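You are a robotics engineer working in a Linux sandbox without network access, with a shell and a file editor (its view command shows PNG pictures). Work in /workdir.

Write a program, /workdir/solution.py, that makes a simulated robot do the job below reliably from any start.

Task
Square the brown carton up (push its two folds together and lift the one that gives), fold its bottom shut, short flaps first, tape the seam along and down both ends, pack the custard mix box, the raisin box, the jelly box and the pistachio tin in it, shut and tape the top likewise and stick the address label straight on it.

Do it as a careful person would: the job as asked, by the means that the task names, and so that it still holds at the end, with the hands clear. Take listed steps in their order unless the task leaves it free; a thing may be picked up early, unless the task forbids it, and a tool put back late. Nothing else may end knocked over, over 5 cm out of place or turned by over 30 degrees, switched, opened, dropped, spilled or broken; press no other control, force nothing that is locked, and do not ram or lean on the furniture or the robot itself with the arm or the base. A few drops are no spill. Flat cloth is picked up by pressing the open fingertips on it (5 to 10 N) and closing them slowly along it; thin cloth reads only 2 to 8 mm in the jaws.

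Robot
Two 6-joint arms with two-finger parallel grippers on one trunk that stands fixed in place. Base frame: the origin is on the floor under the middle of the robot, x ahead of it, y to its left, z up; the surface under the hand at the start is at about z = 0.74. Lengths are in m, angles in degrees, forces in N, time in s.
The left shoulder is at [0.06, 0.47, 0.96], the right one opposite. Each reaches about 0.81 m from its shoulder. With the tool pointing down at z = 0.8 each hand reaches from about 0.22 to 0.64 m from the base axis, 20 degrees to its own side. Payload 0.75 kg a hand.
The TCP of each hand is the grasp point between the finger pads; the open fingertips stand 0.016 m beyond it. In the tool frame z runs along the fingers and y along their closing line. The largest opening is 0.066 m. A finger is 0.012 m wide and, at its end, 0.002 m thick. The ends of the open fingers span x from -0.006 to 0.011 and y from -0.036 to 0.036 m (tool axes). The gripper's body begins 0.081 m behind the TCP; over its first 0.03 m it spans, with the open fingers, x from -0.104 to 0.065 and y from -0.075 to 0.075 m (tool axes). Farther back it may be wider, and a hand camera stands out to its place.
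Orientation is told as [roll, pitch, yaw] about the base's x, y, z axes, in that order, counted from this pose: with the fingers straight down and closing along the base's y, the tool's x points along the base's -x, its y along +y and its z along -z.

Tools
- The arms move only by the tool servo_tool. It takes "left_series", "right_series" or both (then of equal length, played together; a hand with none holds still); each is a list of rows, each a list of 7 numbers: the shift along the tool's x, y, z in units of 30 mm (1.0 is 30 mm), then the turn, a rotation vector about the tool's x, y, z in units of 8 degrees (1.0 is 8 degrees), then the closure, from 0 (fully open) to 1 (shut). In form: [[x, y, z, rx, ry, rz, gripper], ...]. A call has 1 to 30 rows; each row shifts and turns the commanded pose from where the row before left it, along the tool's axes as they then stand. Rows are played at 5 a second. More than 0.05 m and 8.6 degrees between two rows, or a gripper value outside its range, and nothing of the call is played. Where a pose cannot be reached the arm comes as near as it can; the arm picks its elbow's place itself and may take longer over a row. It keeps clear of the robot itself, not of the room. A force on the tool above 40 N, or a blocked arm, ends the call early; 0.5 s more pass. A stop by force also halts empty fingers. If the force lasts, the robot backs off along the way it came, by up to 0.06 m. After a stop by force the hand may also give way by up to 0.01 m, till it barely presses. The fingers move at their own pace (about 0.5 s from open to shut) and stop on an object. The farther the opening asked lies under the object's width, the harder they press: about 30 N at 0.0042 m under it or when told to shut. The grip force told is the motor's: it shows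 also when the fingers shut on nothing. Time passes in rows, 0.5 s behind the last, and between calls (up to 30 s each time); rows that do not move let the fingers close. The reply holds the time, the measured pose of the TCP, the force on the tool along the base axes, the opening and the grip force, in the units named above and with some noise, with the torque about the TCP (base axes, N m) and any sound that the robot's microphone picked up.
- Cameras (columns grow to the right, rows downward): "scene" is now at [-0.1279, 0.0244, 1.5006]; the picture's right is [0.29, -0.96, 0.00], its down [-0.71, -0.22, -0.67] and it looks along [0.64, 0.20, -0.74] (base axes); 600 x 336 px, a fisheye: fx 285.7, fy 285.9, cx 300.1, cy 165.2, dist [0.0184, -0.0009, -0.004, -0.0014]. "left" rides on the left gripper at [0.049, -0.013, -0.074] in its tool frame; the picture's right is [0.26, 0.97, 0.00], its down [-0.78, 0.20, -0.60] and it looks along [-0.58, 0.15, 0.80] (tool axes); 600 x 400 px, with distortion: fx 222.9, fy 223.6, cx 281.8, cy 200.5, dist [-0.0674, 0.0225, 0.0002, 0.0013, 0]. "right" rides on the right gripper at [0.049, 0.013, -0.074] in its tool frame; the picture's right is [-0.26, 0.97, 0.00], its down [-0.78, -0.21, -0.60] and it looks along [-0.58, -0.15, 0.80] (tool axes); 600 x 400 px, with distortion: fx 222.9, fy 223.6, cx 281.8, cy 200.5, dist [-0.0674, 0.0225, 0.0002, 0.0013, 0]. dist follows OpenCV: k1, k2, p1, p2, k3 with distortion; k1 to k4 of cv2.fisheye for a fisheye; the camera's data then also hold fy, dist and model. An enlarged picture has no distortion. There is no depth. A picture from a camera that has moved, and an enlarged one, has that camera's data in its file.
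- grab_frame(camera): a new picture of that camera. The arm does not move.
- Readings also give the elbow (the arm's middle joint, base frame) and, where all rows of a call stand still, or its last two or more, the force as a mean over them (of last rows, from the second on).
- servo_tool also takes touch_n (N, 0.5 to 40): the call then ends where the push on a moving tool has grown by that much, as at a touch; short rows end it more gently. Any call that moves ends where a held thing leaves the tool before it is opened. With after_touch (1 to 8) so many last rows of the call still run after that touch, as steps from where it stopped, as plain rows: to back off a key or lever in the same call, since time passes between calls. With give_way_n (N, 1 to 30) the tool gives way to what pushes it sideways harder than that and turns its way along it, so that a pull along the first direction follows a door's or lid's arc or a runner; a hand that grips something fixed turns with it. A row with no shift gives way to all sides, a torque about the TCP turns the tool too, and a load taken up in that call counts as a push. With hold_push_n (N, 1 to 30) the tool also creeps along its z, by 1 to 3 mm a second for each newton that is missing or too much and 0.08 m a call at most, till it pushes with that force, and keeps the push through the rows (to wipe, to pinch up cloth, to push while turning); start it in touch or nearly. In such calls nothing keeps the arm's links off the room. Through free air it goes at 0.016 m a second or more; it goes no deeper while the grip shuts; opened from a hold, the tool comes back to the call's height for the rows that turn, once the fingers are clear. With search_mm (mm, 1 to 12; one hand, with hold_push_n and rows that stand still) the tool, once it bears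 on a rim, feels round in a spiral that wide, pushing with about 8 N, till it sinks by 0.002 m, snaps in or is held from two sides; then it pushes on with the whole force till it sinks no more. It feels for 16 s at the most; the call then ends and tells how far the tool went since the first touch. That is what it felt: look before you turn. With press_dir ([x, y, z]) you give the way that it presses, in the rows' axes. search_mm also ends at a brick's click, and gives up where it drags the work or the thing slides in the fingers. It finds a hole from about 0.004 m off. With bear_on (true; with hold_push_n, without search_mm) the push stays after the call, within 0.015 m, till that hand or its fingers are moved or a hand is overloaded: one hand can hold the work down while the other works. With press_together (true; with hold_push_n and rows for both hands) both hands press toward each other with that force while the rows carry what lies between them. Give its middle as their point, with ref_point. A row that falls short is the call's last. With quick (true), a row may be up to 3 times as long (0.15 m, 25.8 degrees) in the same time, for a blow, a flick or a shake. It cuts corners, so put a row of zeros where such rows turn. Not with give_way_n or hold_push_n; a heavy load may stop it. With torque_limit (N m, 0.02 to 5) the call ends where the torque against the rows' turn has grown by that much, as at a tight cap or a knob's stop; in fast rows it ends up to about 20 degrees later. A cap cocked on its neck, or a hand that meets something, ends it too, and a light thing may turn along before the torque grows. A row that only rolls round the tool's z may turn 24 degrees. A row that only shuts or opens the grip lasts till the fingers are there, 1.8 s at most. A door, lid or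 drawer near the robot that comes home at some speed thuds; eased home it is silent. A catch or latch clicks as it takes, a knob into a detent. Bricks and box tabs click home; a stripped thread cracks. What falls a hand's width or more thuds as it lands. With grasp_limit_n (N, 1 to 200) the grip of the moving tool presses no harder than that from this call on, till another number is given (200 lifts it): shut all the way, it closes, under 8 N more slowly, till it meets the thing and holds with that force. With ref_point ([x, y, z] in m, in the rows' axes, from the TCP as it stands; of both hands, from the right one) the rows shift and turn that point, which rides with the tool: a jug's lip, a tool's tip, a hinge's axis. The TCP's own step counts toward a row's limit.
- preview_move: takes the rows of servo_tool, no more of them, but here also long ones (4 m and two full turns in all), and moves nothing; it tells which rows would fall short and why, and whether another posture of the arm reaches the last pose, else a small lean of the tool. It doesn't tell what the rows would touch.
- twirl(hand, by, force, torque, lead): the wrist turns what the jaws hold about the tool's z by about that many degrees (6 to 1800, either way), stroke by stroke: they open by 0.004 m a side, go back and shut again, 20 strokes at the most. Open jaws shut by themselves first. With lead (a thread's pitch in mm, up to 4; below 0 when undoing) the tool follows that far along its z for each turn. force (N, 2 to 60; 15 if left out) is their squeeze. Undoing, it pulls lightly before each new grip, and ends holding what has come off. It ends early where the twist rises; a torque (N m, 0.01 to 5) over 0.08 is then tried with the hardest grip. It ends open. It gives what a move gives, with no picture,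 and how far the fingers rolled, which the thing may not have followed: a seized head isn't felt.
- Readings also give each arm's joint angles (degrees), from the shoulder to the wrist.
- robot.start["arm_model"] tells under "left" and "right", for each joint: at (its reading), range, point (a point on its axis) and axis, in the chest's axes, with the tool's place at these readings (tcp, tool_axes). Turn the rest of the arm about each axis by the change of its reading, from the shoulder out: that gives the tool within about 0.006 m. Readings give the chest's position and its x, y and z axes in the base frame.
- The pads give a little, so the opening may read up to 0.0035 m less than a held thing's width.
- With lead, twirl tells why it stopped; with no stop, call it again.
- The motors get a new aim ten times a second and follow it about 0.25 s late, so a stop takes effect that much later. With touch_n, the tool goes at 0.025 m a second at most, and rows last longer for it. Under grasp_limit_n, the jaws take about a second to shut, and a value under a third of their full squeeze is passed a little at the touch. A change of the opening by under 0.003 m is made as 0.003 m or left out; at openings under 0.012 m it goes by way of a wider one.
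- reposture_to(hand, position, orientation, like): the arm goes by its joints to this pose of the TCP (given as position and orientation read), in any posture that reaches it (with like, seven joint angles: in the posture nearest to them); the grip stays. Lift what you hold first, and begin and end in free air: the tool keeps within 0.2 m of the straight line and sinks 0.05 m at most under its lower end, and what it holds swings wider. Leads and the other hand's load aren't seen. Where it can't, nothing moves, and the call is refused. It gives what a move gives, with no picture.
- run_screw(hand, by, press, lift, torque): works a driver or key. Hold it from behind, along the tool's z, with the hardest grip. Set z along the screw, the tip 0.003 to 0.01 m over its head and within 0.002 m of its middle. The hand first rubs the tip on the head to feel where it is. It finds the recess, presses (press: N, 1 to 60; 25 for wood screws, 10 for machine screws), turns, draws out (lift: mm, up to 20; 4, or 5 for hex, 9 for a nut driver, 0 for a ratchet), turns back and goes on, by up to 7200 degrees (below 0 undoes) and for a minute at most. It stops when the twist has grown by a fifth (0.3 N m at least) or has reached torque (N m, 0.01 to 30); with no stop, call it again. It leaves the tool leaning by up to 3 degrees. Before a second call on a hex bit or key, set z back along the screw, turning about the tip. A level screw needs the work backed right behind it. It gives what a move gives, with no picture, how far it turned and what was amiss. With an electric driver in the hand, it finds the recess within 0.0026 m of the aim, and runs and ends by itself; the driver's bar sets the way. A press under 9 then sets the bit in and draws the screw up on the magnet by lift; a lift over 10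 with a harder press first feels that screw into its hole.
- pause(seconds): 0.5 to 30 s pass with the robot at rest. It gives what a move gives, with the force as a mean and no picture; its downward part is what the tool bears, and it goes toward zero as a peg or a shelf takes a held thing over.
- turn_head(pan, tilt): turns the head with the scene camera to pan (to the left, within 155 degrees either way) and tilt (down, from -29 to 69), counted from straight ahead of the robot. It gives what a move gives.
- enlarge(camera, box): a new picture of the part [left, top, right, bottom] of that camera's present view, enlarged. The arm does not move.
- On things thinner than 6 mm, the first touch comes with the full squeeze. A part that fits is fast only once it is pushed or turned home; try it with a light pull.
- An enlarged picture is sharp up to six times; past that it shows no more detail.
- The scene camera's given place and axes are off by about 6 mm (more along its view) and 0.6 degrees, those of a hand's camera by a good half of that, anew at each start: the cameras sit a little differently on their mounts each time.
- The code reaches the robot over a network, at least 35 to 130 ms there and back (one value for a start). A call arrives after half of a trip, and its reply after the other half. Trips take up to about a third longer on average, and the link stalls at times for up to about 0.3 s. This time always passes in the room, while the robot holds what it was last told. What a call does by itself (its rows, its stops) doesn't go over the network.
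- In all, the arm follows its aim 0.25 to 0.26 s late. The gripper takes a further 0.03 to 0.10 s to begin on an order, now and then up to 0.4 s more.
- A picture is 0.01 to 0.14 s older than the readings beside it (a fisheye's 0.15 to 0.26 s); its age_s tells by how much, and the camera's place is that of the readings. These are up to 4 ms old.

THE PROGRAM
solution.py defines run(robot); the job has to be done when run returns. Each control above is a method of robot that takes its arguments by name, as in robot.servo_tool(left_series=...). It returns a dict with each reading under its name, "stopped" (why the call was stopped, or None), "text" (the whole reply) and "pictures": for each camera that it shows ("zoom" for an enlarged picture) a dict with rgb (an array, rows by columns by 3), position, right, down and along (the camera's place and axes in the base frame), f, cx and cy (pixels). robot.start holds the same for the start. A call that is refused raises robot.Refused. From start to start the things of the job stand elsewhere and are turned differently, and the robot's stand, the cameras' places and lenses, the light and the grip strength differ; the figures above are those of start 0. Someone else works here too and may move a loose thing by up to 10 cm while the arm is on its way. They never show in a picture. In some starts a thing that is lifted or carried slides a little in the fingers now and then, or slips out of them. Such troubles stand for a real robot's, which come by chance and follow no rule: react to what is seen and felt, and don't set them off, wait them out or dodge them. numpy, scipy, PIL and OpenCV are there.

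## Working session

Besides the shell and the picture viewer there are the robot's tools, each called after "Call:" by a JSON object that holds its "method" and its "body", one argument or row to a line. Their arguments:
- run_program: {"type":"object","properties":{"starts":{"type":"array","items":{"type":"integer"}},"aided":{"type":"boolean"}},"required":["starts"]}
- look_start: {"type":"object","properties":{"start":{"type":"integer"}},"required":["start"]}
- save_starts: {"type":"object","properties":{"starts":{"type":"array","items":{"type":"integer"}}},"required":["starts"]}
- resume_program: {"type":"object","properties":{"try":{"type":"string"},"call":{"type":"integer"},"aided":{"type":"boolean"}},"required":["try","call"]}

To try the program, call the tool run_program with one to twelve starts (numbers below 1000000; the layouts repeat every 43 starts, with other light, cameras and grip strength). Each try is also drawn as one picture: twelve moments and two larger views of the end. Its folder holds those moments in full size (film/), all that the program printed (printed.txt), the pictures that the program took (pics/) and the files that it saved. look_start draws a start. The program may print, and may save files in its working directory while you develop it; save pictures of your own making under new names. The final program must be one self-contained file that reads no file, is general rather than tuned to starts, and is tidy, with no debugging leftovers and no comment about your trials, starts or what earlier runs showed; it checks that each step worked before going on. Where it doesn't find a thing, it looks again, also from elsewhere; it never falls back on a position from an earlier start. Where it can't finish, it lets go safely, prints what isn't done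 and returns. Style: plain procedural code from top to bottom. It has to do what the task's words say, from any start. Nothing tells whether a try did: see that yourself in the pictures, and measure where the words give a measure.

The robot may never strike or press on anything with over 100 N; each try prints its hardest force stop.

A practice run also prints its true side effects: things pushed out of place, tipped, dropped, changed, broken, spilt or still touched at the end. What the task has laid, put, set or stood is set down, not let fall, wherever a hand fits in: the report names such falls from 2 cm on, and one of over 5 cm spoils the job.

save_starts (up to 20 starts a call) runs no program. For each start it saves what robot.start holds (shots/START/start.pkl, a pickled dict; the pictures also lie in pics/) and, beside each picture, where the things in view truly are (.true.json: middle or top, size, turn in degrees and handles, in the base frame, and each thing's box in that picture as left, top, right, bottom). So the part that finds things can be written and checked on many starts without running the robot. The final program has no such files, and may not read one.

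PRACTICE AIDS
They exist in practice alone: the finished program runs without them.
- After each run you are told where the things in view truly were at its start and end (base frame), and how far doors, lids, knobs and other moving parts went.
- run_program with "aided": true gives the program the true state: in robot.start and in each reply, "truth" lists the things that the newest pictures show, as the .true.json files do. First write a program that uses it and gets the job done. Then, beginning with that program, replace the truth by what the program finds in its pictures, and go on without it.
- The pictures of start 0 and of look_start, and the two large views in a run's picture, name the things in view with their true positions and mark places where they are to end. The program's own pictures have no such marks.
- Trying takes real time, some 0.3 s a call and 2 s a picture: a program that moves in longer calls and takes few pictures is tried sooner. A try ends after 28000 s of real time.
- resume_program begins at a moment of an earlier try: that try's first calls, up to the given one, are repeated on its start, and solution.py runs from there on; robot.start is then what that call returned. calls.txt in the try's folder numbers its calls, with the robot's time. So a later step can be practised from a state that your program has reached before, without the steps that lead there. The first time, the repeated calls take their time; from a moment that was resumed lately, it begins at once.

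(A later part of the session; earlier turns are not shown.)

View /workdir/v/m.png

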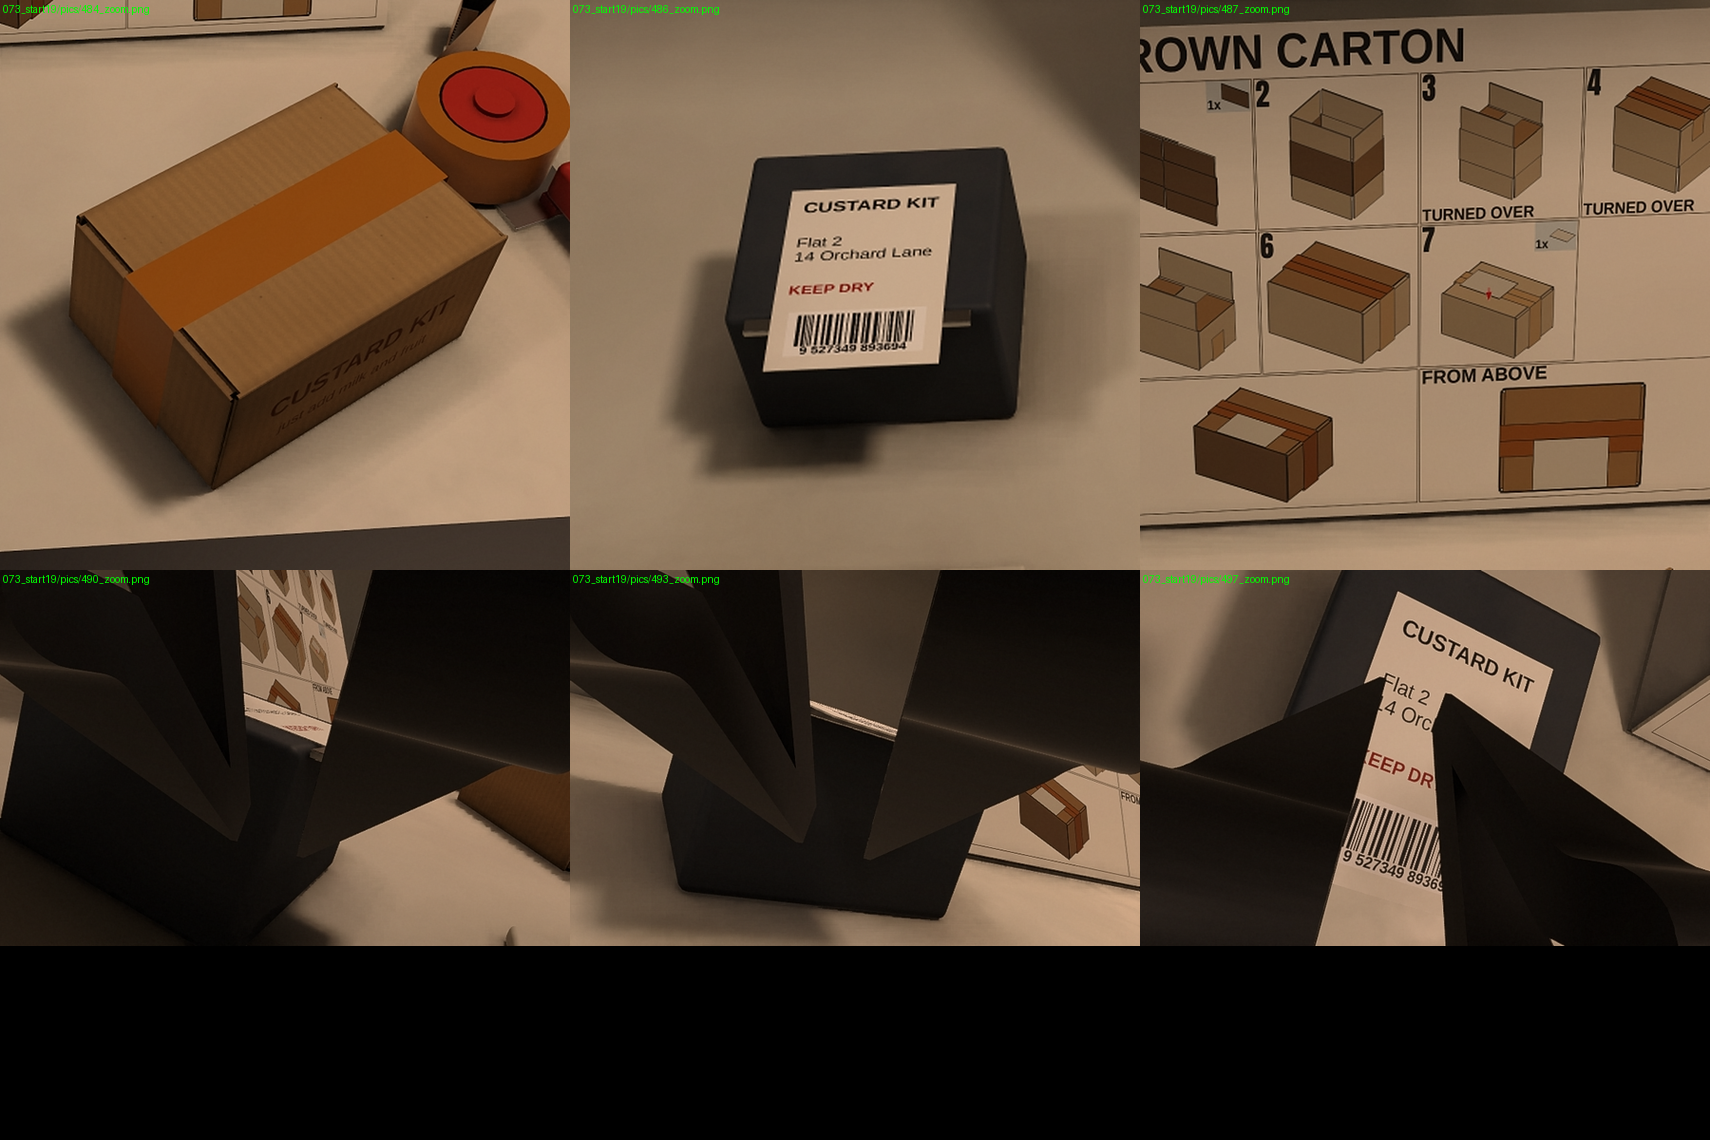

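```bash
cd /workdir; wc -l s/*.py; cat s/10_base.py
```

```text
  382 s/10_base.py
  242 s/20_vision.py
  132 s/25_survey.py
  274 s/30_carton.py
  185 s/40_tape.py
   84 s/50_pack.py
 1299 total
import cv2
import numpy as np
from scipy import ndimage, optimize
from scipy.spatial.transform import Rotation

X, Y, Z = np.eye(3)
HANDS = ('left', 'right')
SIDE = {'left': 1, 'right': -1}
TABLE = 0.74

state = {}
arms = {}


# ---------------------------------------------------------------- geometry

def vec(*values):
    return np.array(values, float)


def unit(v):
    return v / np.linalg.norm(v)


def sin(degrees):
    return np.sin(np.radians(degrees))


def cos(degrees):
    return np.cos(np.radians(degrees))


def rot(axis, degrees):
    return Rotation.from_rotvec(unit(axis) * np.radians(degrees)).as_matrix()


def rotvec(matrix):
    return np.degrees(Rotation.from_matrix(matrix).as_rotvec())


def heading(v):
    return np.degrees(np.arctan2(v[1], v[0]))


def wrap(degrees, period=360):
    return (degrees + period / 2) % period - period / 2


def tool_axes(z, x):
    """Tool axes with the fingers along z and the camera's side towards x."""
    z = unit(z)
    x = unit(x - z * (z @ x))
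    return np.column_stack([x, np.cross(z, x), z])


# ---------------------------------------------------------------- arm model
# A pose is (place of the fingertips, tool axes).

DOWN = np.diag([-1.0, 1.0, -1.0])
UPPER_ARM, FOREARM, HAND, TIP = 0.3059, 0.3, 0.2157, 0.016
JOINT_LOW = vec(-172, -102, 5, -172, -103, -172)
JOINT_HIGH = vec(172, 68, 175, 172, 124, 172)
JOINT_LAG = vec(0.1, 0.66, 0.37, 0.2, 0.22, 0.15)
JOINT_STIFFNESS = vec(68, 240, 220, 55, 70, 10)
OUTLINE = np.array([(x, side * y, z) for side in (-1, 1) for x, y, z in (
    (0, 0.036, 0), (0.066, 0.025, -0.086), (0.066, 0.025, -0.116), (0, 0.08, -0.097), (0, 0.08, -0.141),
    (-0.106, 0.025, -0.097), (-0.106, 0.025, -0.166), (0.03, 0.03, -0.25), (-0.03, 0.03, -0.25))])


def shoulder(hand):
    return vec(0.06, 0.47 * SIDE[hand], 0.96)


def joint_signs(hand):
    return vec(-SIDE[hand], 1, 1, -SIDE[hand], 1, -SIDE[hand])


def chain(hand, joints):
    """Pose, joint axes and points on those axes at these joint angles."""
    q = joints * joint_signs(hand)
    waist = rot(Z, q[0])
    elbow = shoulder(hand) + waist @ rot(Y, q[1] + 11.31) @ Z * UPPER_ARM
    forearm = waist @ rot(Y, q[1] + q[2] - 90)
    wrist = elbow + forearm @ X * FOREARM
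    bent = forearm @ rot(X, q[3]) @ rot(Y, q[4])
    axes = np.array([Z, waist @ Y, waist @ Y, forearm @ X, bent @ Y, bent @ X])
    points = np.array([shoulder(hand), shoulder(hand), elbow, wrist, wrist, wrist])
    pose = (wrist + bent @ X * HAND, bent @ rot(X, q[5]) @ rot(Y, -90) @ DOWN)
    return pose, axes * joint_signs(hand)[:, None], points


def flip(joints):
    """The same pose with the wrist bent the other way."""
    return joints * vec(1, 1, 1, 1, -1, 1) + vec(0, 0, 0, 180, 0, 180)


def solve(hand, pose, near=None):
    """Joint angles for a pose: nearest to `near`, else with the wrist bent down."""
    wrist = pose[0] - HAND * pose[1][:, 2] - shoulder(hand)
    out, far = np.hypot(wrist[0], wrist[1]), np.linalg.norm(wrist)
    if far > UPPER_ARM + FOREARM - 0.004:
        return None
    lean = np.arctan2(out, wrist[2]) - np.arccos(
        (UPPER_ARM ** 2 + far ** 2 - FOREARM ** 2) / (2 * UPPER_ARM * far))
    pitch = np.degrees(np.arctan2(UPPER_ARM * np.cos(lean) - wrist[2], out - UPPER_ARM * np.sin(lean)))
    lift = np.degrees(lean) - 11.31
    rest = (rot(Z, heading(wrist)) @ rot(Y, pitch)).T @ pose[1] @ DOWN @ rot(Y, 90)
    roll, bend, twist = Rotation.from_matrix(rest).as_euler('XYX', degrees=True)
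    q = vec(heading(wrist), lift, pitch + 90 - lift, roll, bend, twist) * joint_signs(hand)
    if near is None:
        return q
    return min((near + wrap(c - near) for c in (q, flip(q))), key=lambda c: np.abs(c - near).sum())


def allowed(joints):
    return joints is not None and (joints > JOINT_LOW).all() and (joints < JOINT_HIGH).all()


# ---------------------------------------------------------------- moving

def note(reply):
    state.update(reply=reply, heard=state['heard'] + reply.get('heard', ''))
    return reply


def told_joints(hand):
    return np.delete(state['reply'][hand + '_joint angles'], 2)


def told_pose(hand):
    axes = Rotation.from_euler('xyz', state['reply'][hand + '_orientation'], degrees=True).as_matrix() @ DOWN
    return vec(*state['reply'][hand + '_position']) + axes[:, 2] * TIP, axes


def corrected(hand, pose, joints, offset):
    """Where a pose that rides on the hand truly is, when the joints stand off their readings by `offset`."""
    (told, told_axes), (true, true_axes) = chain(hand, joints)[0], chain(hand, joints + offset)[0]
    turn = true_axes @ told_axes.T
    return true + turn @ (pose[0] - told), turn @ pose[1]


def read_joints(hand):
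    return told_joints(hand) + arms[hand]['offset']


def read_pose(hand):
    return corrected(hand, told_pose(hand), told_joints(hand), arms[hand]['offset'])


def read_gap(hand):
    return state['reply'][hand + '_finger_gap']


def read_force(hand):
    return vec(*state['reply'][hand + '_force'])


def rest_at_reading(hand):
    arms[hand].update(aim=read_pose(hand), sent=told_pose(hand), joints=read_joints(hand), way=np.zeros(6))


def wake_up(robot):
    state.update(robot=robot, heard='', heap=(np.zeros(3), 0, 0),
                 mounts={camera: np.zeros(6) for camera in HANDS + ('scene',)})
    note(robot.start)
    for hand in HANDS:
        arms[hand] = {'grip': 0.0, 'sag': vec(0, -0.3, 0.05, 0, -0.14, 0), 'push': np.zeros(3),
                      'point': np.zeros(3), 'load': np.zeros((1, 3)), 'offset': np.zeros(6), 'busy': False}
        rest_at_reading(hand)


def step_count(a, b, speed, turn):
    steps = max(np.linalg.norm(b[0] - a[0]) / speed, np.linalg.norm(rotvec(a[1].T @ b[1])) / turn)
    return max(1, int(np.ceil(steps - 1e-6)))


def between(a, b, share):
    turn = Rotation.from_rotvec(np.radians(rotvec(a[1].T @ b[1])) * share).as_matrix()
    return a[0] + (b[0] - a[0]) * share, a[1] @ turn


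def row_between(a, b, grip):
    shift = (b[0] - b[1][:, 2] * TIP) - (a[0] - a[1][:, 2] * TIP)
    return [float(v) for v in (*(a[1].T @ shift / 0.03), *(rotvec(a[1].T @ b[1]) / 8), grip)]


def commands(hand, path, push):
    """Poses that lead the soft, sticking joints along the path while the tip pushes."""
    arm = arms[hand]
    joints, way, poses = arm['joints'], arm['way'].copy(), []
    mark = read_joints(hand) if not arm['push'].any() and not push.any() else joints
    for count, pose in enumerate(path, 1):
        joints = solve(hand, pose, joints)
        if not allowed(joints):
            raise RuntimeError(f'the {hand} hand cannot reach {np.round(pose[0], 3)}')
        moving = np.abs(joints - mark) > 0.15
        way, mark = np.where(moving, np.sign(joints - mark), way), np.where(moving, joints, mark)
        _, axes, points = chain(hand, joints)
        force = arm['push'] + (push - arm['push']) * count / len(path)
        give = np.degrees(np.cross(axes, pose[0] + pose[1] @ arm['point'] - points) @ force / JOINT_STIFFNESS)
        poses.append(chain(hand, joints - arm['offset'] + way * JOINT_LAG + arm['sag'] + give)[0])
    return poses, joints, way


def play(paths, free=True, push=None, **options):
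    """Plays one pose a row. In free air the lag that is left is learned as sag."""
    push = {hand: (push or {}).get(hand, np.zeros(3)) for hand in paths}
    plans = {hand: commands(hand, paths[hand], push[hand]) for hand in paths}
    rows = {hand: [] for hand in paths}
    last = {hand: arms[hand]['sent'] for hand in paths}
    for index in range(len(next(iter(paths.values())))):
        steps = max(step_count(last[hand], plans[hand][0][index], 0.046, 8.4) for hand in paths)
        for hand in paths:
            poses = [between(last[hand], plans[hand][0][index], k / steps) for k in range(steps + 1)]
            rows[hand] += [row_between(a, b, arms[hand]['grip']) for a, b in zip(poses, poses[1:])]
            last[hand] = poses[-1]
    for first in range(0, len(next(iter(rows.values()))), 30):
        series = {hand + '_series': rows[hand][first:first + 30] for hand in paths}
        reply = note(state['robot'].servo_tool(**series, **options))
        if reply['stopped']:
            for hand in paths:
                rest_at_reading(hand)
                arms[hand]['push'] = np.zeros(3)
            return False
    for hand in paths:
        arm = arms[hand]
        arm.update(aim=paths[hand][-1], sent=last[hand], joints=plans[hand][1], way=plans[hand][2], push=push[hand])
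        if (free is True or free == hand) and not push[hand].any():
            arm['sag'] = arm['sag'] + 0.8 * np.clip(arm['joints'] - read_joints(hand), -2.5, 2.5)
    return True


def as_lists(left, right):
    goals = {hand: goal for hand, goal in zip(HANDS, (left, right)) if goal is not None}
    goals = {hand: goal if isinstance(goal, list) else [goal] for hand, goal in goals.items()}
    longest = max(len(goal) for goal in goals.values())
    return {hand: goal + goal[-1:] * (longest - len(goal)) for hand, goal in goals.items()}


def move(left=None, right=None, speed=0.03, turn=7, wait=1, **options):
    """Straight lines through the given poses; speed and turn are per row."""
    goals = as_lists(left, right)
    paths = {hand: [arms[hand]['aim']] for hand in goals}
    for stage in zip(*goals.values()):
        steps = max(step_count(paths[hand][-1], goal, speed, turn) for hand, goal in zip(goals, stage))
        for hand, goal in zip(goals, stage):
            start = paths[hand][-1]
            paths[hand] += [between(start, goal, k / steps) for k in range(1, steps + 1)]
    return play({hand: path[1:] + path[-1:] * wait for hand, path in paths.items()}, **options)


def clears(hand, joints):
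    """Whether the hand and its load pass over the things on the table."""
    place, axes = chain(hand, joints)[0]
    points = place + np.vstack([OUTLINE, arms[hand]['load']]) @ axes.T
    middle, radius, top = state['heap']
    near = np.linalg.norm((points - middle)[:, :2], axis=1) < radius
    return (points[:, 2] > TABLE + np.where(near, max(top + 0.025, 0.11), 0.11)).all()


def swing(left=None, right=None, turn=7, wait=1, flipped=(), **options):
    """Even joint motion to the given poses: up, over the things on the table and down."""
    goals = {hand: goal for hand, goal in zip(HANDS, (left, right)) if goal is not None}
    ends, paths = {}, {}
    for hand, goal in goals.items():
        end = solve(hand, goal)
        ends[hand] = wrap(flip(end)) if hand in flipped and end is not None else end
        if not allowed(ends[hand]):
            raise RuntimeError(f'the {hand} hand cannot reach {np.round(goal[0], 3)}')
    steps = max(max(step_count(arms[hand]['aim'], goal, 0.03, turn),
                    int(np.abs(ends[hand] - arms[hand]['joints']).max() / turn) + 1) for hand, goal in goals.items())
    lift = vec(0, -1.5, 0, 0, 0, 0)
    for hand in goals:
        line = np.linspace(arms[hand]['joints'], ends[hand], steps + 1)
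        need = np.array([next((k for k in range(30) if clears(hand, q + lift * k) or not allowed(q + lift * (k + 1))), 30)
                         for q in line])
        need = (need[None] - np.abs(np.arange(steps + 1)[None] - np.arange(steps + 1)[:, None])).max(1)
        route = [line[0] + lift * k for k in range(2, need[0], 2)] + list(line + need[:, None] * lift)
        paths[hand] = [chain(hand, q)[0] for q in route + [line[-1] + lift * k for k in range(need[-1] - 1, -1, -2)]]
        paths[hand].append(goals[hand])
    longest = max(len(path) for path in paths.values()) + wait - 1
    done = play({hand: path + path[-1:] * (longest - len(path)) for hand, path in paths.items()}, **options)
    for hand in goals:
        if done and np.abs(read_joints(hand) - ends[hand]).max() > 45:
            reposture(hand, ends[hand])
    return done


def reposture(hand, joints):
    told = joints - arms[hand]['offset']
    place, axes = chain(hand, told)[0]
    note(state['robot'].reposture_to(
        hand=hand, position=(place - axes[:, 2] * TIP).tolist(), like=np.insert(told, 2, 0).tolist(),
        orientation=Rotation.from_matrix(axes @ DOWN).as_euler('xyz', degrees=True).tolist()))
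    arms[hand].update(aim=chain(hand, joints)[0], sent=(place, axes), joints=joints, way=np.zeros(6))


def shifted(hand, shift):
    return arms[hand]['aim'][0] + shift, arms[hand]['aim'][1]


def settle(*hands):
    """Takes out what is left of the lag, in free air."""
    for _ in range(2):
        late = [h for h in hands if np.linalg.norm(read_pose(h)[0] - arms[h]['aim'][0]) > 0.002]
        if late:
            move(**{hand: arms[hand]['aim'] for hand in late})


def jaws(left=None, right=None, **options):
    """Sets the closure, 0 open to 1 shut, and leaves the arms as they are."""
    series = {}
    for hand, closure in zip(HANDS, (left, right)):
        if closure is not None:
            arms[hand]['grip'] = float(closure)
            series[hand + '_series'] = [[0.0] * 6 + [float(closure)]]
    if note(state['robot'].servo_tool(**series, **options))['stopped']:
        for name in series:
            rest_at_reading(name.split('_')[0])


def pause(seconds):
    note(state['robot'].pause(seconds=seconds))


# ---------------------------------------------------------------- cameras

def turn_head(pan, tilt):
    note(state['robot'].turn_head(pan=float(pan), tilt=float(tilt)))


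def placed(picture, mount, offset=None):
    """The picture with its camera where it truly is; a mount is a shift and a turn in the camera's own axes."""
    pose = picture['told']
    if picture['camera'] in HANDS:
        pose = corrected(picture['camera'], pose, picture['joints'], offset)
    frame = pose[1] @ picture['frame']
    axes = frame @ Rotation.from_rotvec(np.radians(mount[3:])).as_matrix() @ frame.T @ pose[1]
    return dict(picture, position=pose[0] + frame @ mount[:3], right=axes[:, 0], down=axes[:, 1], along=axes[:, 2])


def received(picture, camera, whole=None):
    axes = np.column_stack([picture['right'], picture['down'], picture['along']])
    axes = Rotation.from_matrix(axes).as_matrix()
    picture = dict(picture, camera=camera, told=(vec(*picture['position']), axes),
                   frame=np.eye(3) if whole is None else axes.T @ whole['told'][1],
                   joints=told_joints(camera) if camera in HANDS else None)
    picture = placed(picture, state['mounts'][camera], arms[camera]['offset'] if camera in HANDS else None)
    return develop(picture, None if whole is None else whole['white'])


def grab(camera):
    return received(state['robot'].grab_frame(camera=camera)['pictures'][camera], camera)


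def project(picture, points):
    offset = np.asarray(points) - picture['position']
    x, y, z = offset @ picture['right'], offset @ picture['down'], offset @ picture['along']
    k = picture.get('dist')
    if picture.get('model') == 'fisheye':
        radius = np.hypot(x, y) + 1e-12
        angle = np.arctan2(radius, z)
        scale = angle * np.polyval([k[3], k[2], k[1], k[0], 1], angle ** 2) / radius
        a, b = x * scale, y * scale
    else:
        a, b = x / np.maximum(z, 1e-3), y / np.maximum(z, 1e-3)
        if picture.get('model') == 'radial':
            r2 = np.minimum(a * a + b * b, 6)
            scale = np.polyval([k[4], k[1], k[0], 1], r2)
            a, b = (a * scale + 2 * k[2] * a * b + k[3] * (r2 + 2 * a * a),
                    b * scale + k[2] * (r2 + 2 * b * b) + 2 * k[3] * a * b)
    return np.stack([picture['cx'] + picture['f'] * a, picture['cy'] + picture.get('fy', picture['f']) * b], -1)


def enlarge(picture, point, radius):
    """A sharper picture of what lies within that radius of a point."""
    height, width = picture['rgb'].shape[:2]
    half = np.clip(radius * picture['f'] / np.linalg.norm(point - picture['position']), 20, height / 2 - 1)
    u, v = np.clip(project(picture, point), half, (width - half, height - half))
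    box = [int(u - half), int(v - half), int(u + half), int(v + half)]
    zoom = state['robot'].enlarge(camera=picture['camera'], box=box)['pictures']['zoom']
    return received(zoom, picture['camera'], picture)
```

```bash
cd /workdir; cat s/20_vision.py s/25_survey.py
```

```text
# ---------------------------------------------------------------- seeing
# A shape is a list of (colour, corners) pairs, each a convex solid.

HUES = {'brown': (67, 13, 0.24), 'yellow': (82, 9, 0.6), 'red': (36, 12, 0.45), 'orange': (67, 12, 0.62),
        'green': (150, 32, 0.16), 'purple': (-31, 35, 0.14)}


def in_view(picture, points):
    height, width = picture['rgb'].shape[:2]
    pixels = project(picture, points)
    offset = points - picture['position']
    ahead = offset @ picture['along'] > 0.25 * np.linalg.norm(offset, axis=-1)
    return pixels, ahead & (pixels > 0).all(-1) & (pixels < (width - 1, height - 1)).all(-1)


def sample(image, pixels):
    flat = pixels.reshape(-1, 2)
    return ndimage.map_coordinates(image, [flat[:, 1], flat[:, 0]], order=1, cval=np.nan).reshape(pixels.shape[:-1])


def table_colour(picture):
    grid = np.stack(np.meshgrid(np.arange(0.22, 0.62, 0.01), np.arange(-0.55, 0.45, 0.01), [TABLE]), -1).reshape(-1, 3)
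    pixels, seen = in_view(picture, grid)
    if seen.sum() < 40:
        return vec(215, 182, 146)
    colours = picture['rgb'][pixels[seen, 1].astype(int), pixels[seen, 0].astype(int)].astype(float)
    return np.median(colours[colours.min(1) >= 0.8 * np.percentile(colours.min(1), 95)], 0)


def develop(picture, white=None):
    """Adds hue, saturation and brightness, all counted from the colour of the table."""
    picture = dict(picture, white=table_colour(picture) if white is None else white)
    light = cv2.GaussianBlur(picture['rgb'].astype(np.float32), (0, 0), 0.7) / picture['white'].astype(np.float32)
    red, green, blue = np.moveaxis(np.log(light + 0.04), -1, 0)
    a, b = (red - green) / 2 ** 0.5, (red + green - 2 * blue) / 6 ** 0.5
    picture.update(hue=np.degrees(np.arctan2(b, a)), saturation=np.hypot(a, b), value=light.max(-1), pale=light.min(-1))
    return picture


def likeness(picture, colour):
    """How much each pixel looks like that colour, 0 to 1."""
    if colour not in picture:
        hue, spread, strength = HUES[colour]
        picture[colour] = (np.clip(2 - np.abs(wrap(picture['hue'] - hue)) / spread * 1.2, 0, 1)
                           * np.clip(picture['saturation'] / strength * 1.3 - 0.55, 0, 1)
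                           * np.clip(picture['value'] / 0.06 - 1, 0, 1))
        if colour == 'brown':
            picture[colour] *= np.clip((0.75 - picture['saturation']) / 0.1, 0, 1)
    return picture[colour]


def block(middle, along, size):
    """Corners of an upright block with its top's middle at that point."""
    return np.array([middle + along * size[0] * a + np.cross(along, Z) * size[1] * b - Z * size[2] * c
                     for a in (-0.5, 0.5) for b in (-0.5, 0.5) for c in (0, 1)])


def drum(middle, axis, radius, length):
    """Corners of a cylinder that reaches from that point against its axis."""
    spoke = unit(np.cross(axis, vec(0.6, 0.7, 0.4))) * radius
    ring = np.array([middle + spoke * cos(a) + np.cross(axis, spoke) * sin(a) for a in range(0, 360, 15)])
    return np.vstack([ring, ring - axis * length])


def contour(picture, shape, spacing):
    """Points along the shape's outline, as (solid, corner, next corner, share), with their outward normals."""
    hulls, found, normals = [], [], []
    for _, corners in shape:
        offset = corners - picture['position']
        flat = np.stack([offset @ picture['right'], offset @ picture['down']], -1)
        flat = (flat / np.maximum(offset @ picture['along'], 0.01)[:, None] * picture['f']).astype(np.float32)
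        hulls.append((flat, cv2.convexHull(flat, returnPoints=False)[:, 0]))
    for number, (flat, order) in enumerate(hulls):
        corners = shape[number][1]
        for i, j in zip(order, np.roll(order, -1)):
            count = min(40, max(1, int(np.linalg.norm(flat[j] - flat[i]) / spacing)))
            shares = (np.arange(count) + 0.5) / count
            points = corners[i] + shares[:, None] * (corners[j] - corners[i])
            pixels, seen = in_view(picture, points)
            way = project(picture, points + (corners[j] - corners[i]) * 0.01) - pixels
            normal = way[:, ::-1] * (1, -1) / (np.linalg.norm(way, axis=1, keepdims=True) + 1e-9)
            depths = (corners[[i, j]] - picture['position']) @ picture['along']
            for share, out, inside in zip(shares, normal, seen):
                k = share * depths[1] / (depths[0] + share * (depths[1] - depths[0]))
                spot = tuple(map(float, flat[i] + k * (flat[j] - flat[i]) + out * 2))
                if inside and not any(cv2.pointPolygonTest(other[hull], spot, False) > 0
                                      for n, (other, hull) in enumerate(hulls) if n != number):
                    found.append((number, i, j, share))
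                    normals.append(out)
    return found, np.array(normals).reshape(-1, 2)


def contour_points(shape, found):
    first = np.cumsum([0] + [len(corners) for _, corners in shape])
    corners = np.vstack([corners for _, corners in shape])
    number, i, j = np.array(found)[:, :3].astype(int).T
    share = np.array(found)[:, 3:]
    return corners[first[number] + i] * (1 - share) + corners[first[number] + j] * share


def match_edges(picture, shape, reach):
    """For each point of the outline, the nearby pixel where the shape's colour ends."""
    depth = np.linalg.norm(shape[0][1].mean(0) - picture['position'])
    found, normals = contour(picture, shape, max(2.5, 0.004 * picture['f'] / depth))
    if not found:
        return [], normals, normals, 0
    points = contour_points(shape, found)
    pixels = project(picture, points)
    scale = picture['f'] / np.linalg.norm(points - picture['position'], axis=1)
    reach = np.maximum(2.0, reach * scale)
    steps = np.arange(-np.ceil(reach.max()) - 4, np.ceil(reach.max()) + 4.1, 0.5)
    lines = pixels[:, None] + normals[:, None] * steps[:, None]
    profiles = np.zeros(lines.shape[:2])
    for number, (colour, _) in enumerate(shape):
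        mine = np.array([entry[0] == number for entry in found])
        profiles[mine] = sample(likeness(picture, colour), lines[mine])
    fall = -ndimage.gaussian_filter1d(profiles, 2.4, order=1, mode='nearest') * 6
    score = np.nan_to_num(fall) * (np.abs(steps) <= reach[:, None]) * (1 - 0.3 * np.abs(steps) / reach[:, None])
    best = np.clip(score.argmax(1), 1, len(steps) - 8)
    rows = np.arange(len(found))
    before, peak, after = (np.nan_to_num(fall[rows, best + k]) for k in (-1, 0, 1))
    offset = steps[best] + 0.25 * np.clip((after - before) / np.maximum(2 * peak - before - after, 1e-6), -1, 1)
    lit = sample(picture['value'], lines[rows, best + 7]) > 0.3
    hidden = ~(sample(picture['value'], pixels + normals * 3) > 0.3)
    good = (peak > 0.35) & lit
    return ([entry for entry, keep in zip(found, good) if keep], (normals / np.hypot(0.8, 0.0011 * scale)[:, None])[good],
            (pixels + normals * offset[:, None])[good], int((good | ~hidden).sum()))


def fit(scene, guess, spread, reaches=(0.02, 0.012, 0.006, 0.004)):
    """Moves the numbers of a scene, a function that gives (picture, shape) pairs, till the outlines fit.

    Gives the numbers, and the share and the count of the outline's visible points that lie on an edge.
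    """
    guess, spread = np.array(guess, float), np.array(spread, float)
    numbers, close, visible = guess, 0, 1
    for reach in reaches:
        matches = [match_edges(picture, shape, reach) for picture, shape in scene(numbers)]

        def misses(values):
            return np.concatenate([np.zeros(0)] + [
                ((project(picture, contour_points(shape, found)) - targets) * normals).sum(1)
                for (picture, shape), (found, normals, targets, _) in zip(scene(values), matches) if found])

        now = misses(numbers)
        slopes = np.column_stack([(misses(numbers + step * 0.01) - now) / 0.01 for step in np.diag(spread)])
        for _ in range(5):
            weights = 0.3 / (1 + (now / (reach * 200)) ** 2)
            step = np.linalg.solve(slopes.T @ (slopes * weights[:, None]) + np.eye(len(guess)),
                                   slopes.T @ (now * weights) + (numbers - guess) / spread)
            numbers = numbers - step * spread
            now = misses(numbers)
        close, visible = int((np.abs(now) < 1.5).sum()), max(1, sum(match[3] for match in matches))
    return numbers, close / visible, close


def search(picture, shape_at, middle, reach, headings):
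    """The places within reach where the shape's colours fill its outline best, one for each heading, best first."""
    eye, found = picture['position'], []
    corners = np.vstack([corners for _, corners in shape_at(vec(*middle[:2], headings[0]))])
    level, size = corners[:, 2].mean(), np.linalg.norm(corners[:, :2] - middle[:2], axis=1).max() * 1.7
    cell = max(size / 45, reach / 120)
    half, span = int(size / cell), int(reach / cell)
    marks = np.arange(-half - span, half + span + 1) * cell
    grid = np.stack(np.meshgrid(middle[0] + marks, middle[1] + marks, [level], indexing='ij'), -1)[:, :, 0]
    pixels, seen = in_view(picture, grid)
    within = (np.linalg.norm(grid[..., :2] - middle[:2], axis=-1) < reach) & (np.abs(grid[..., 0] - 0.42) < 0.23)
    plans = {}
    for angle in headings:
        masks, scores = {}, 0
        for colour, corners in shape_at(vec(*middle[:2], angle)):
            cast = eye[:2] + (corners - eye)[:, :2] * (level - eye[2]) / (corners[:, 2:] - eye[2])
            cells = np.round((cast - middle[:2])[:, ::-1] / cell + half).astype(np.int32)
            cv2.fillConvexPoly(masks.setdefault(colour, np.zeros((2 * half + 1,) * 2, np.float32)), cv2.convexHull(cells), 1)
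        for colour, mask in masks.items():
            if colour not in plans:
                plans[colour] = (np.nan_to_num(sample(likeness(picture, colour), pixels)) * seen).astype(np.float32)
            ring = cv2.dilate(mask, np.ones((9, 9))) - np.max(list(masks.values()), 0)
            ring = np.maximum(ring, 0)
            scores = scores + cv2.filter2D(plans[colour], -1, mask / mask.sum() - 0.7 * ring / ring.sum()) / len(masks)
        best = np.unravel_index(np.where(within, scores, -1).argmax(), scores.shape)
        found.append((scores[best], vec(*grid[best][:2], angle)))
    return sorted(found, key=lambda entry: -entry[0])


def spot(picture, shape_at, middle, reach, headings):
    """Where the shape roughly is in this picture, or None."""
    for _ in range(2):
        score, middle = search(picture, shape_at, middle, reach, headings)[0]
        reach = min(reach, 0.05)
    return middle if score > 0.15 else None


def close_up(picture, shape):
    corners = np.vstack([corners for _, corners in shape])
    middle = (corners.min(0) + corners.max(0)) / 2
    return enlarge(picture, middle, np.linalg.norm(corners - middle, axis=1).max() + 0.03)


def measure(pictures, shape_at, guess, spread, reaches=(0.014, 0.008, 0.005, 0.003)):
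    return fit(lambda numbers: [(picture, shape_at(numbers)) for picture in pictures], guess, spread, reaches)


def sight(camera, shape_at, guess, spread, reach, headings):
    """The numbers of a shape, which begin with its place, from one new picture; None if it isn't seen well."""
    picture = grab(camera)
    place = spot(picture, lambda place: shape_at(np.append(place, guess[3:])), guess, reach, headings)
    if place is None:
        return None
    guess = np.append(place, guess[3:])
    if camera == 'scene':
        picture = close_up(picture, shape_at(guess))
    numbers, share, count = measure([picture], shape_at, guess, spread)
    seen(picture, shape_at, numbers, share, count)
    return numbers if share > 0.4 and count > 10 else None


def find(what, shape_at, guess, spread=(0.01, 0.01, 5), reach=0.13, headings=None):
    """Looks with the head; if that fails, again with the arms aside, and then with a hand's camera."""
    headings = guess[2] + np.arange(-42, 43, 6) if headings is None else headings
    numbers = sight('scene', shape_at, guess, spread, reach, headings)
    if numbers is None:
        park(*[hand for hand in HANDS if not arms[hand]['busy']])
        numbers = sight('scene', shape_at, guess, spread, reach + 0.08, headings)
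    for hand in HANDS[::1 if guess[1] > 0 else -1]:
        if numbers is None and not arms[hand]['busy']:
            point = vec(guess[0], guess[1], TABLE + 0.05)
            view = looking_at(hand, point, unit(shoulder(hand) - point + Z * 0.9), 0.4, point - shoulder(hand))
            if allowed(solve(hand, view)):
                swing(**{hand: view}, wait=3)
                numbers = sight(hand, shape_at, guess, spread, reach, headings)
                park(hand)
    if numbers is None:
        raise RuntimeError(f'the {what} is not to be seen')
    return numbers


def looking_at(hand, point, back, distance, side):
    """The pose whose camera looks at a point from the direction `back`, with the camera's side towards `side`."""
    camera, view = vec(0.049, -0.013 * SIDE[hand], -0.074 - TIP), vec(-0.58, 0.15 * SIDE[hand], 0.8)
    axes = tool_axes(-back, side) @ tool_axes(view, X).T
    return point + unit(back) * distance - axes @ camera, axes
# ---------------------------------------------------------------- the things and the first survey
# A place on the table is (x, y, heading).

GOODS = {'custard mix box': ('yellow', (0.095, 0.052, 0.042)), 'pistachio tin': ('green', (0.055, 0.055, 0.043)),
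         'jelly box': ('red', (0.078, 0.05, 0.028)), 'raisin box': ('purple', (0.072, 0.046, 0.03))}
BOARD = TABLE + 0.01
PARKED = {'left': (vec(0.33, 0.5, 1.0), DOWN), 'right': (vec(0.3, -0.64, 1.0), DOWN)}


def park(*hands):
    swing(**{hand: PARKED[hand] for hand in hands})


def frame_at(place, height=TABLE):
    """Middle and lengthwise direction of a thing at that place."""
    return vec(place[0], place[1], height), vec(cos(place[2]), sin(place[2]), 0)


def goods_shape(name, place, foot):
    colour, size = GOODS[name]
    top, along = frame_at(place, foot + size[2])
    lit = size - vec(0.0008, 0.0008, 0.002)
    return [(colour, drum(top, Z, lit[0] / 2 - 0.001, lit[2] - 0.001) if 'tin' in name else block(top, along, lit))]


def flat_shape(place):
    """The place is the middle between the two folds, and its heading points to the left one."""
    middle, along = frame_at(place)
    panels = ((0.13, (0, 0.004), (0.179, 0.004)), (0.127, (0.03, 0.01), (0.179, 0.005)), (0.13, (-0.182, 0.011), (0.03, 0.012)))
    return [('brown', np.array([middle + along * u + np.cross(along, Z) * v + Z * z for u, z in ends for v in (-half, half)]))
            for half, *ends in panels]


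def gun_shape(middle, axes):
    x, y, z = axes.T
    handle = np.array([middle + x * a + y * b + z * c
                       for a in (-0.1525, -0.0255) for b in (-0.0273, -0.0066) for c in (-0.014, 0.016)])
    return [('orange', drum(middle + x * 0.0364 + y * 0.0096 + z * 0.027, z, 0.0525, 0.0485)), ('red', handle)]


def lying_gun(place):
    return gun_shape(vec(place[0], place[1], TABLE + 0.029), rot(Z, place[2]))


def survey_poses(hand, targets, count):
    """Poses that look at the targets from postures as unlike each other as may be."""
    options = []
    for target in targets:
        for bearing in range(0, 360, 45):
            for rise in (45, 72):
                for roll in range(20, 360, 60):
                    pose = looking_at(hand, target, rot(Z, bearing) @ (X * cos(rise) + Z * sin(rise)), 0.28, rot(Z, roll) @ X)
                    q = solve(hand, pose)
                    if (allowed(q) and 28 < q[4] < 112 and 40 < q[2] < 135 and np.abs(q[[3, 5]]).max() < 130
                            and 0.22 < pose[0][0] < 0.52 and clears(hand, q)):
                        options.append((q * (2, 2, 2, 1, 1, 0.6), pose))
    chosen = [min(options, key=lambda option: option[0][3] ** 2 + option[0][5] ** 2)]
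    while len(chosen) < count:
        chosen.append(max(options, key=lambda option: min(np.linalg.norm(option[0] - q) for q, _ in chosen)))
    return [pose for _, pose in sorted(chosen, key=lambda option: option[0][5])]


def shape_of(name, place):
    if name in GOODS:
        return goods_shape(name, place, BOARD)
    return flat_shape(place) if name == 'carton' else lying_gun(place)


def find_thing(name, near=None):
    """Place of a thing as it lies at the start, sought near its last place or over its part of the table."""
    region, reach, headings = {'carton': ((0.4, -0.15, 90), 0.3, range(0, 180, 6)),
                               'tape gun': ((0.45, -0.52, 0), 0.3, range(0, 360, 10))
                               }.get(name, ((0.38, 0.2, 0), 0.33, range(0, 180, 10)))
    guess, reach = (vec(*region), reach) if near is None else (near, 0.13)
    return find(name, lambda place: shape_of(name, place), guess, reach=reach, headings=headings)


def calibrate(pictures, places):
    """Finds how the joints and the cameras stand off their readings, and with that the places of the things."""
    def unpack(numbers):
        return (dict(zip(HANDS, numbers[:12].reshape(2, 6))), dict(zip(HANDS + ('scene',), numbers[12:30].reshape(3, 6))),
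                dict(zip(places, numbers[30:].reshape(-1, 3))))

    def scene(numbers):
        offsets, mounts, spots = unpack(numbers)
        shape = [solid for name, place in spots.items() for solid in shape_of(name, place)]
        return [(placed(p, mounts[p['camera']], offsets.get(p['camera'])), shape) for p in pictures]

    guess = np.concatenate([np.zeros(30)] + list(places.values()))
    spread = ([0.4, 0.4, 0.4, 1, 1.5, 3.5] * 2 + ([0.002] * 3 + [0.3] * 3) * 2 + [0.005] * 3 + [0.5] * 3
              + [0.01, 0.01, 5] * len(places))
    numbers, share, _ = fit(scene, guess, spread, (0.025, 0.02, 0.012, 0.008, 0.005, 0.004))
    return unpack(numbers), share


def survey():
    """Finds the things, and looks at them with both hands to learn where the hands truly are."""
    park(*HANDS)
    turn_head(-4, 52)
    places = {name: find_thing(name) for name in (*GOODS, 'carton', 'tape gun')}
    for _ in range(3):
        goods = vec(*np.mean([places[name][:2] for name in GOODS], 0), BOARD + 0.02)
        carton, gun = frame_at(places['carton'])[0], frame_at(places['tape gun'], TABLE + 0.03)[0]
        pictures = []
        for hand, targets in (('left', [goods, (goods + carton) / 2]), ('right', [carton, gun, (goods + carton) / 2])):
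            for pose in survey_poses(hand, targets, 7):
                swing(**{hand: pose}, wait=3)
                pictures.append(grab(hand))
            park(hand)
        whole = grab('scene')
        pictures += [enlarge(whole, goods, 0.19), enlarge(whole, carton, 0.24), enlarge(whole, gun, 0.19)]
        moved = [name for name in places if not lies_at(pictures[-3:], shape_of(name, places[name]))]
        places.update({name: find_thing(name, places[name]) for name in moved})
        if moved:
            continue
        (offsets, mounts, spots), share = calibrate(pictures, places)
        print('CAL', share, offsets, mounts)
        if share > 0.55:
            state.update(mounts=mounts, places=spots)
            for hand in HANDS:
                arms[hand].update(offset=offsets[hand], joints=arms[hand]['joints'] + offsets[hand])
                arms[hand]['aim'] = chain(hand, arms[hand]['joints'])[0]
            return
    raise RuntimeError('the pictures of the hands and the head do not agree')


def lies_at(pictures, shape):
    """Whether the pictures show the shape where it is thought to be."""
    shift, share, count = measure(pictures, lambda shift: [(colour, corners + vec(*shift, 0)) for colour, corners in shape],
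                                  (0, 0), (0.005, 0.005), (0.006, 0.004))
    print('  lies', np.round(shift * 1000, 1), round(share, 2), count)
    return share > 0.35 and count > 10 and np.linalg.norm(shift) < 0.004
```

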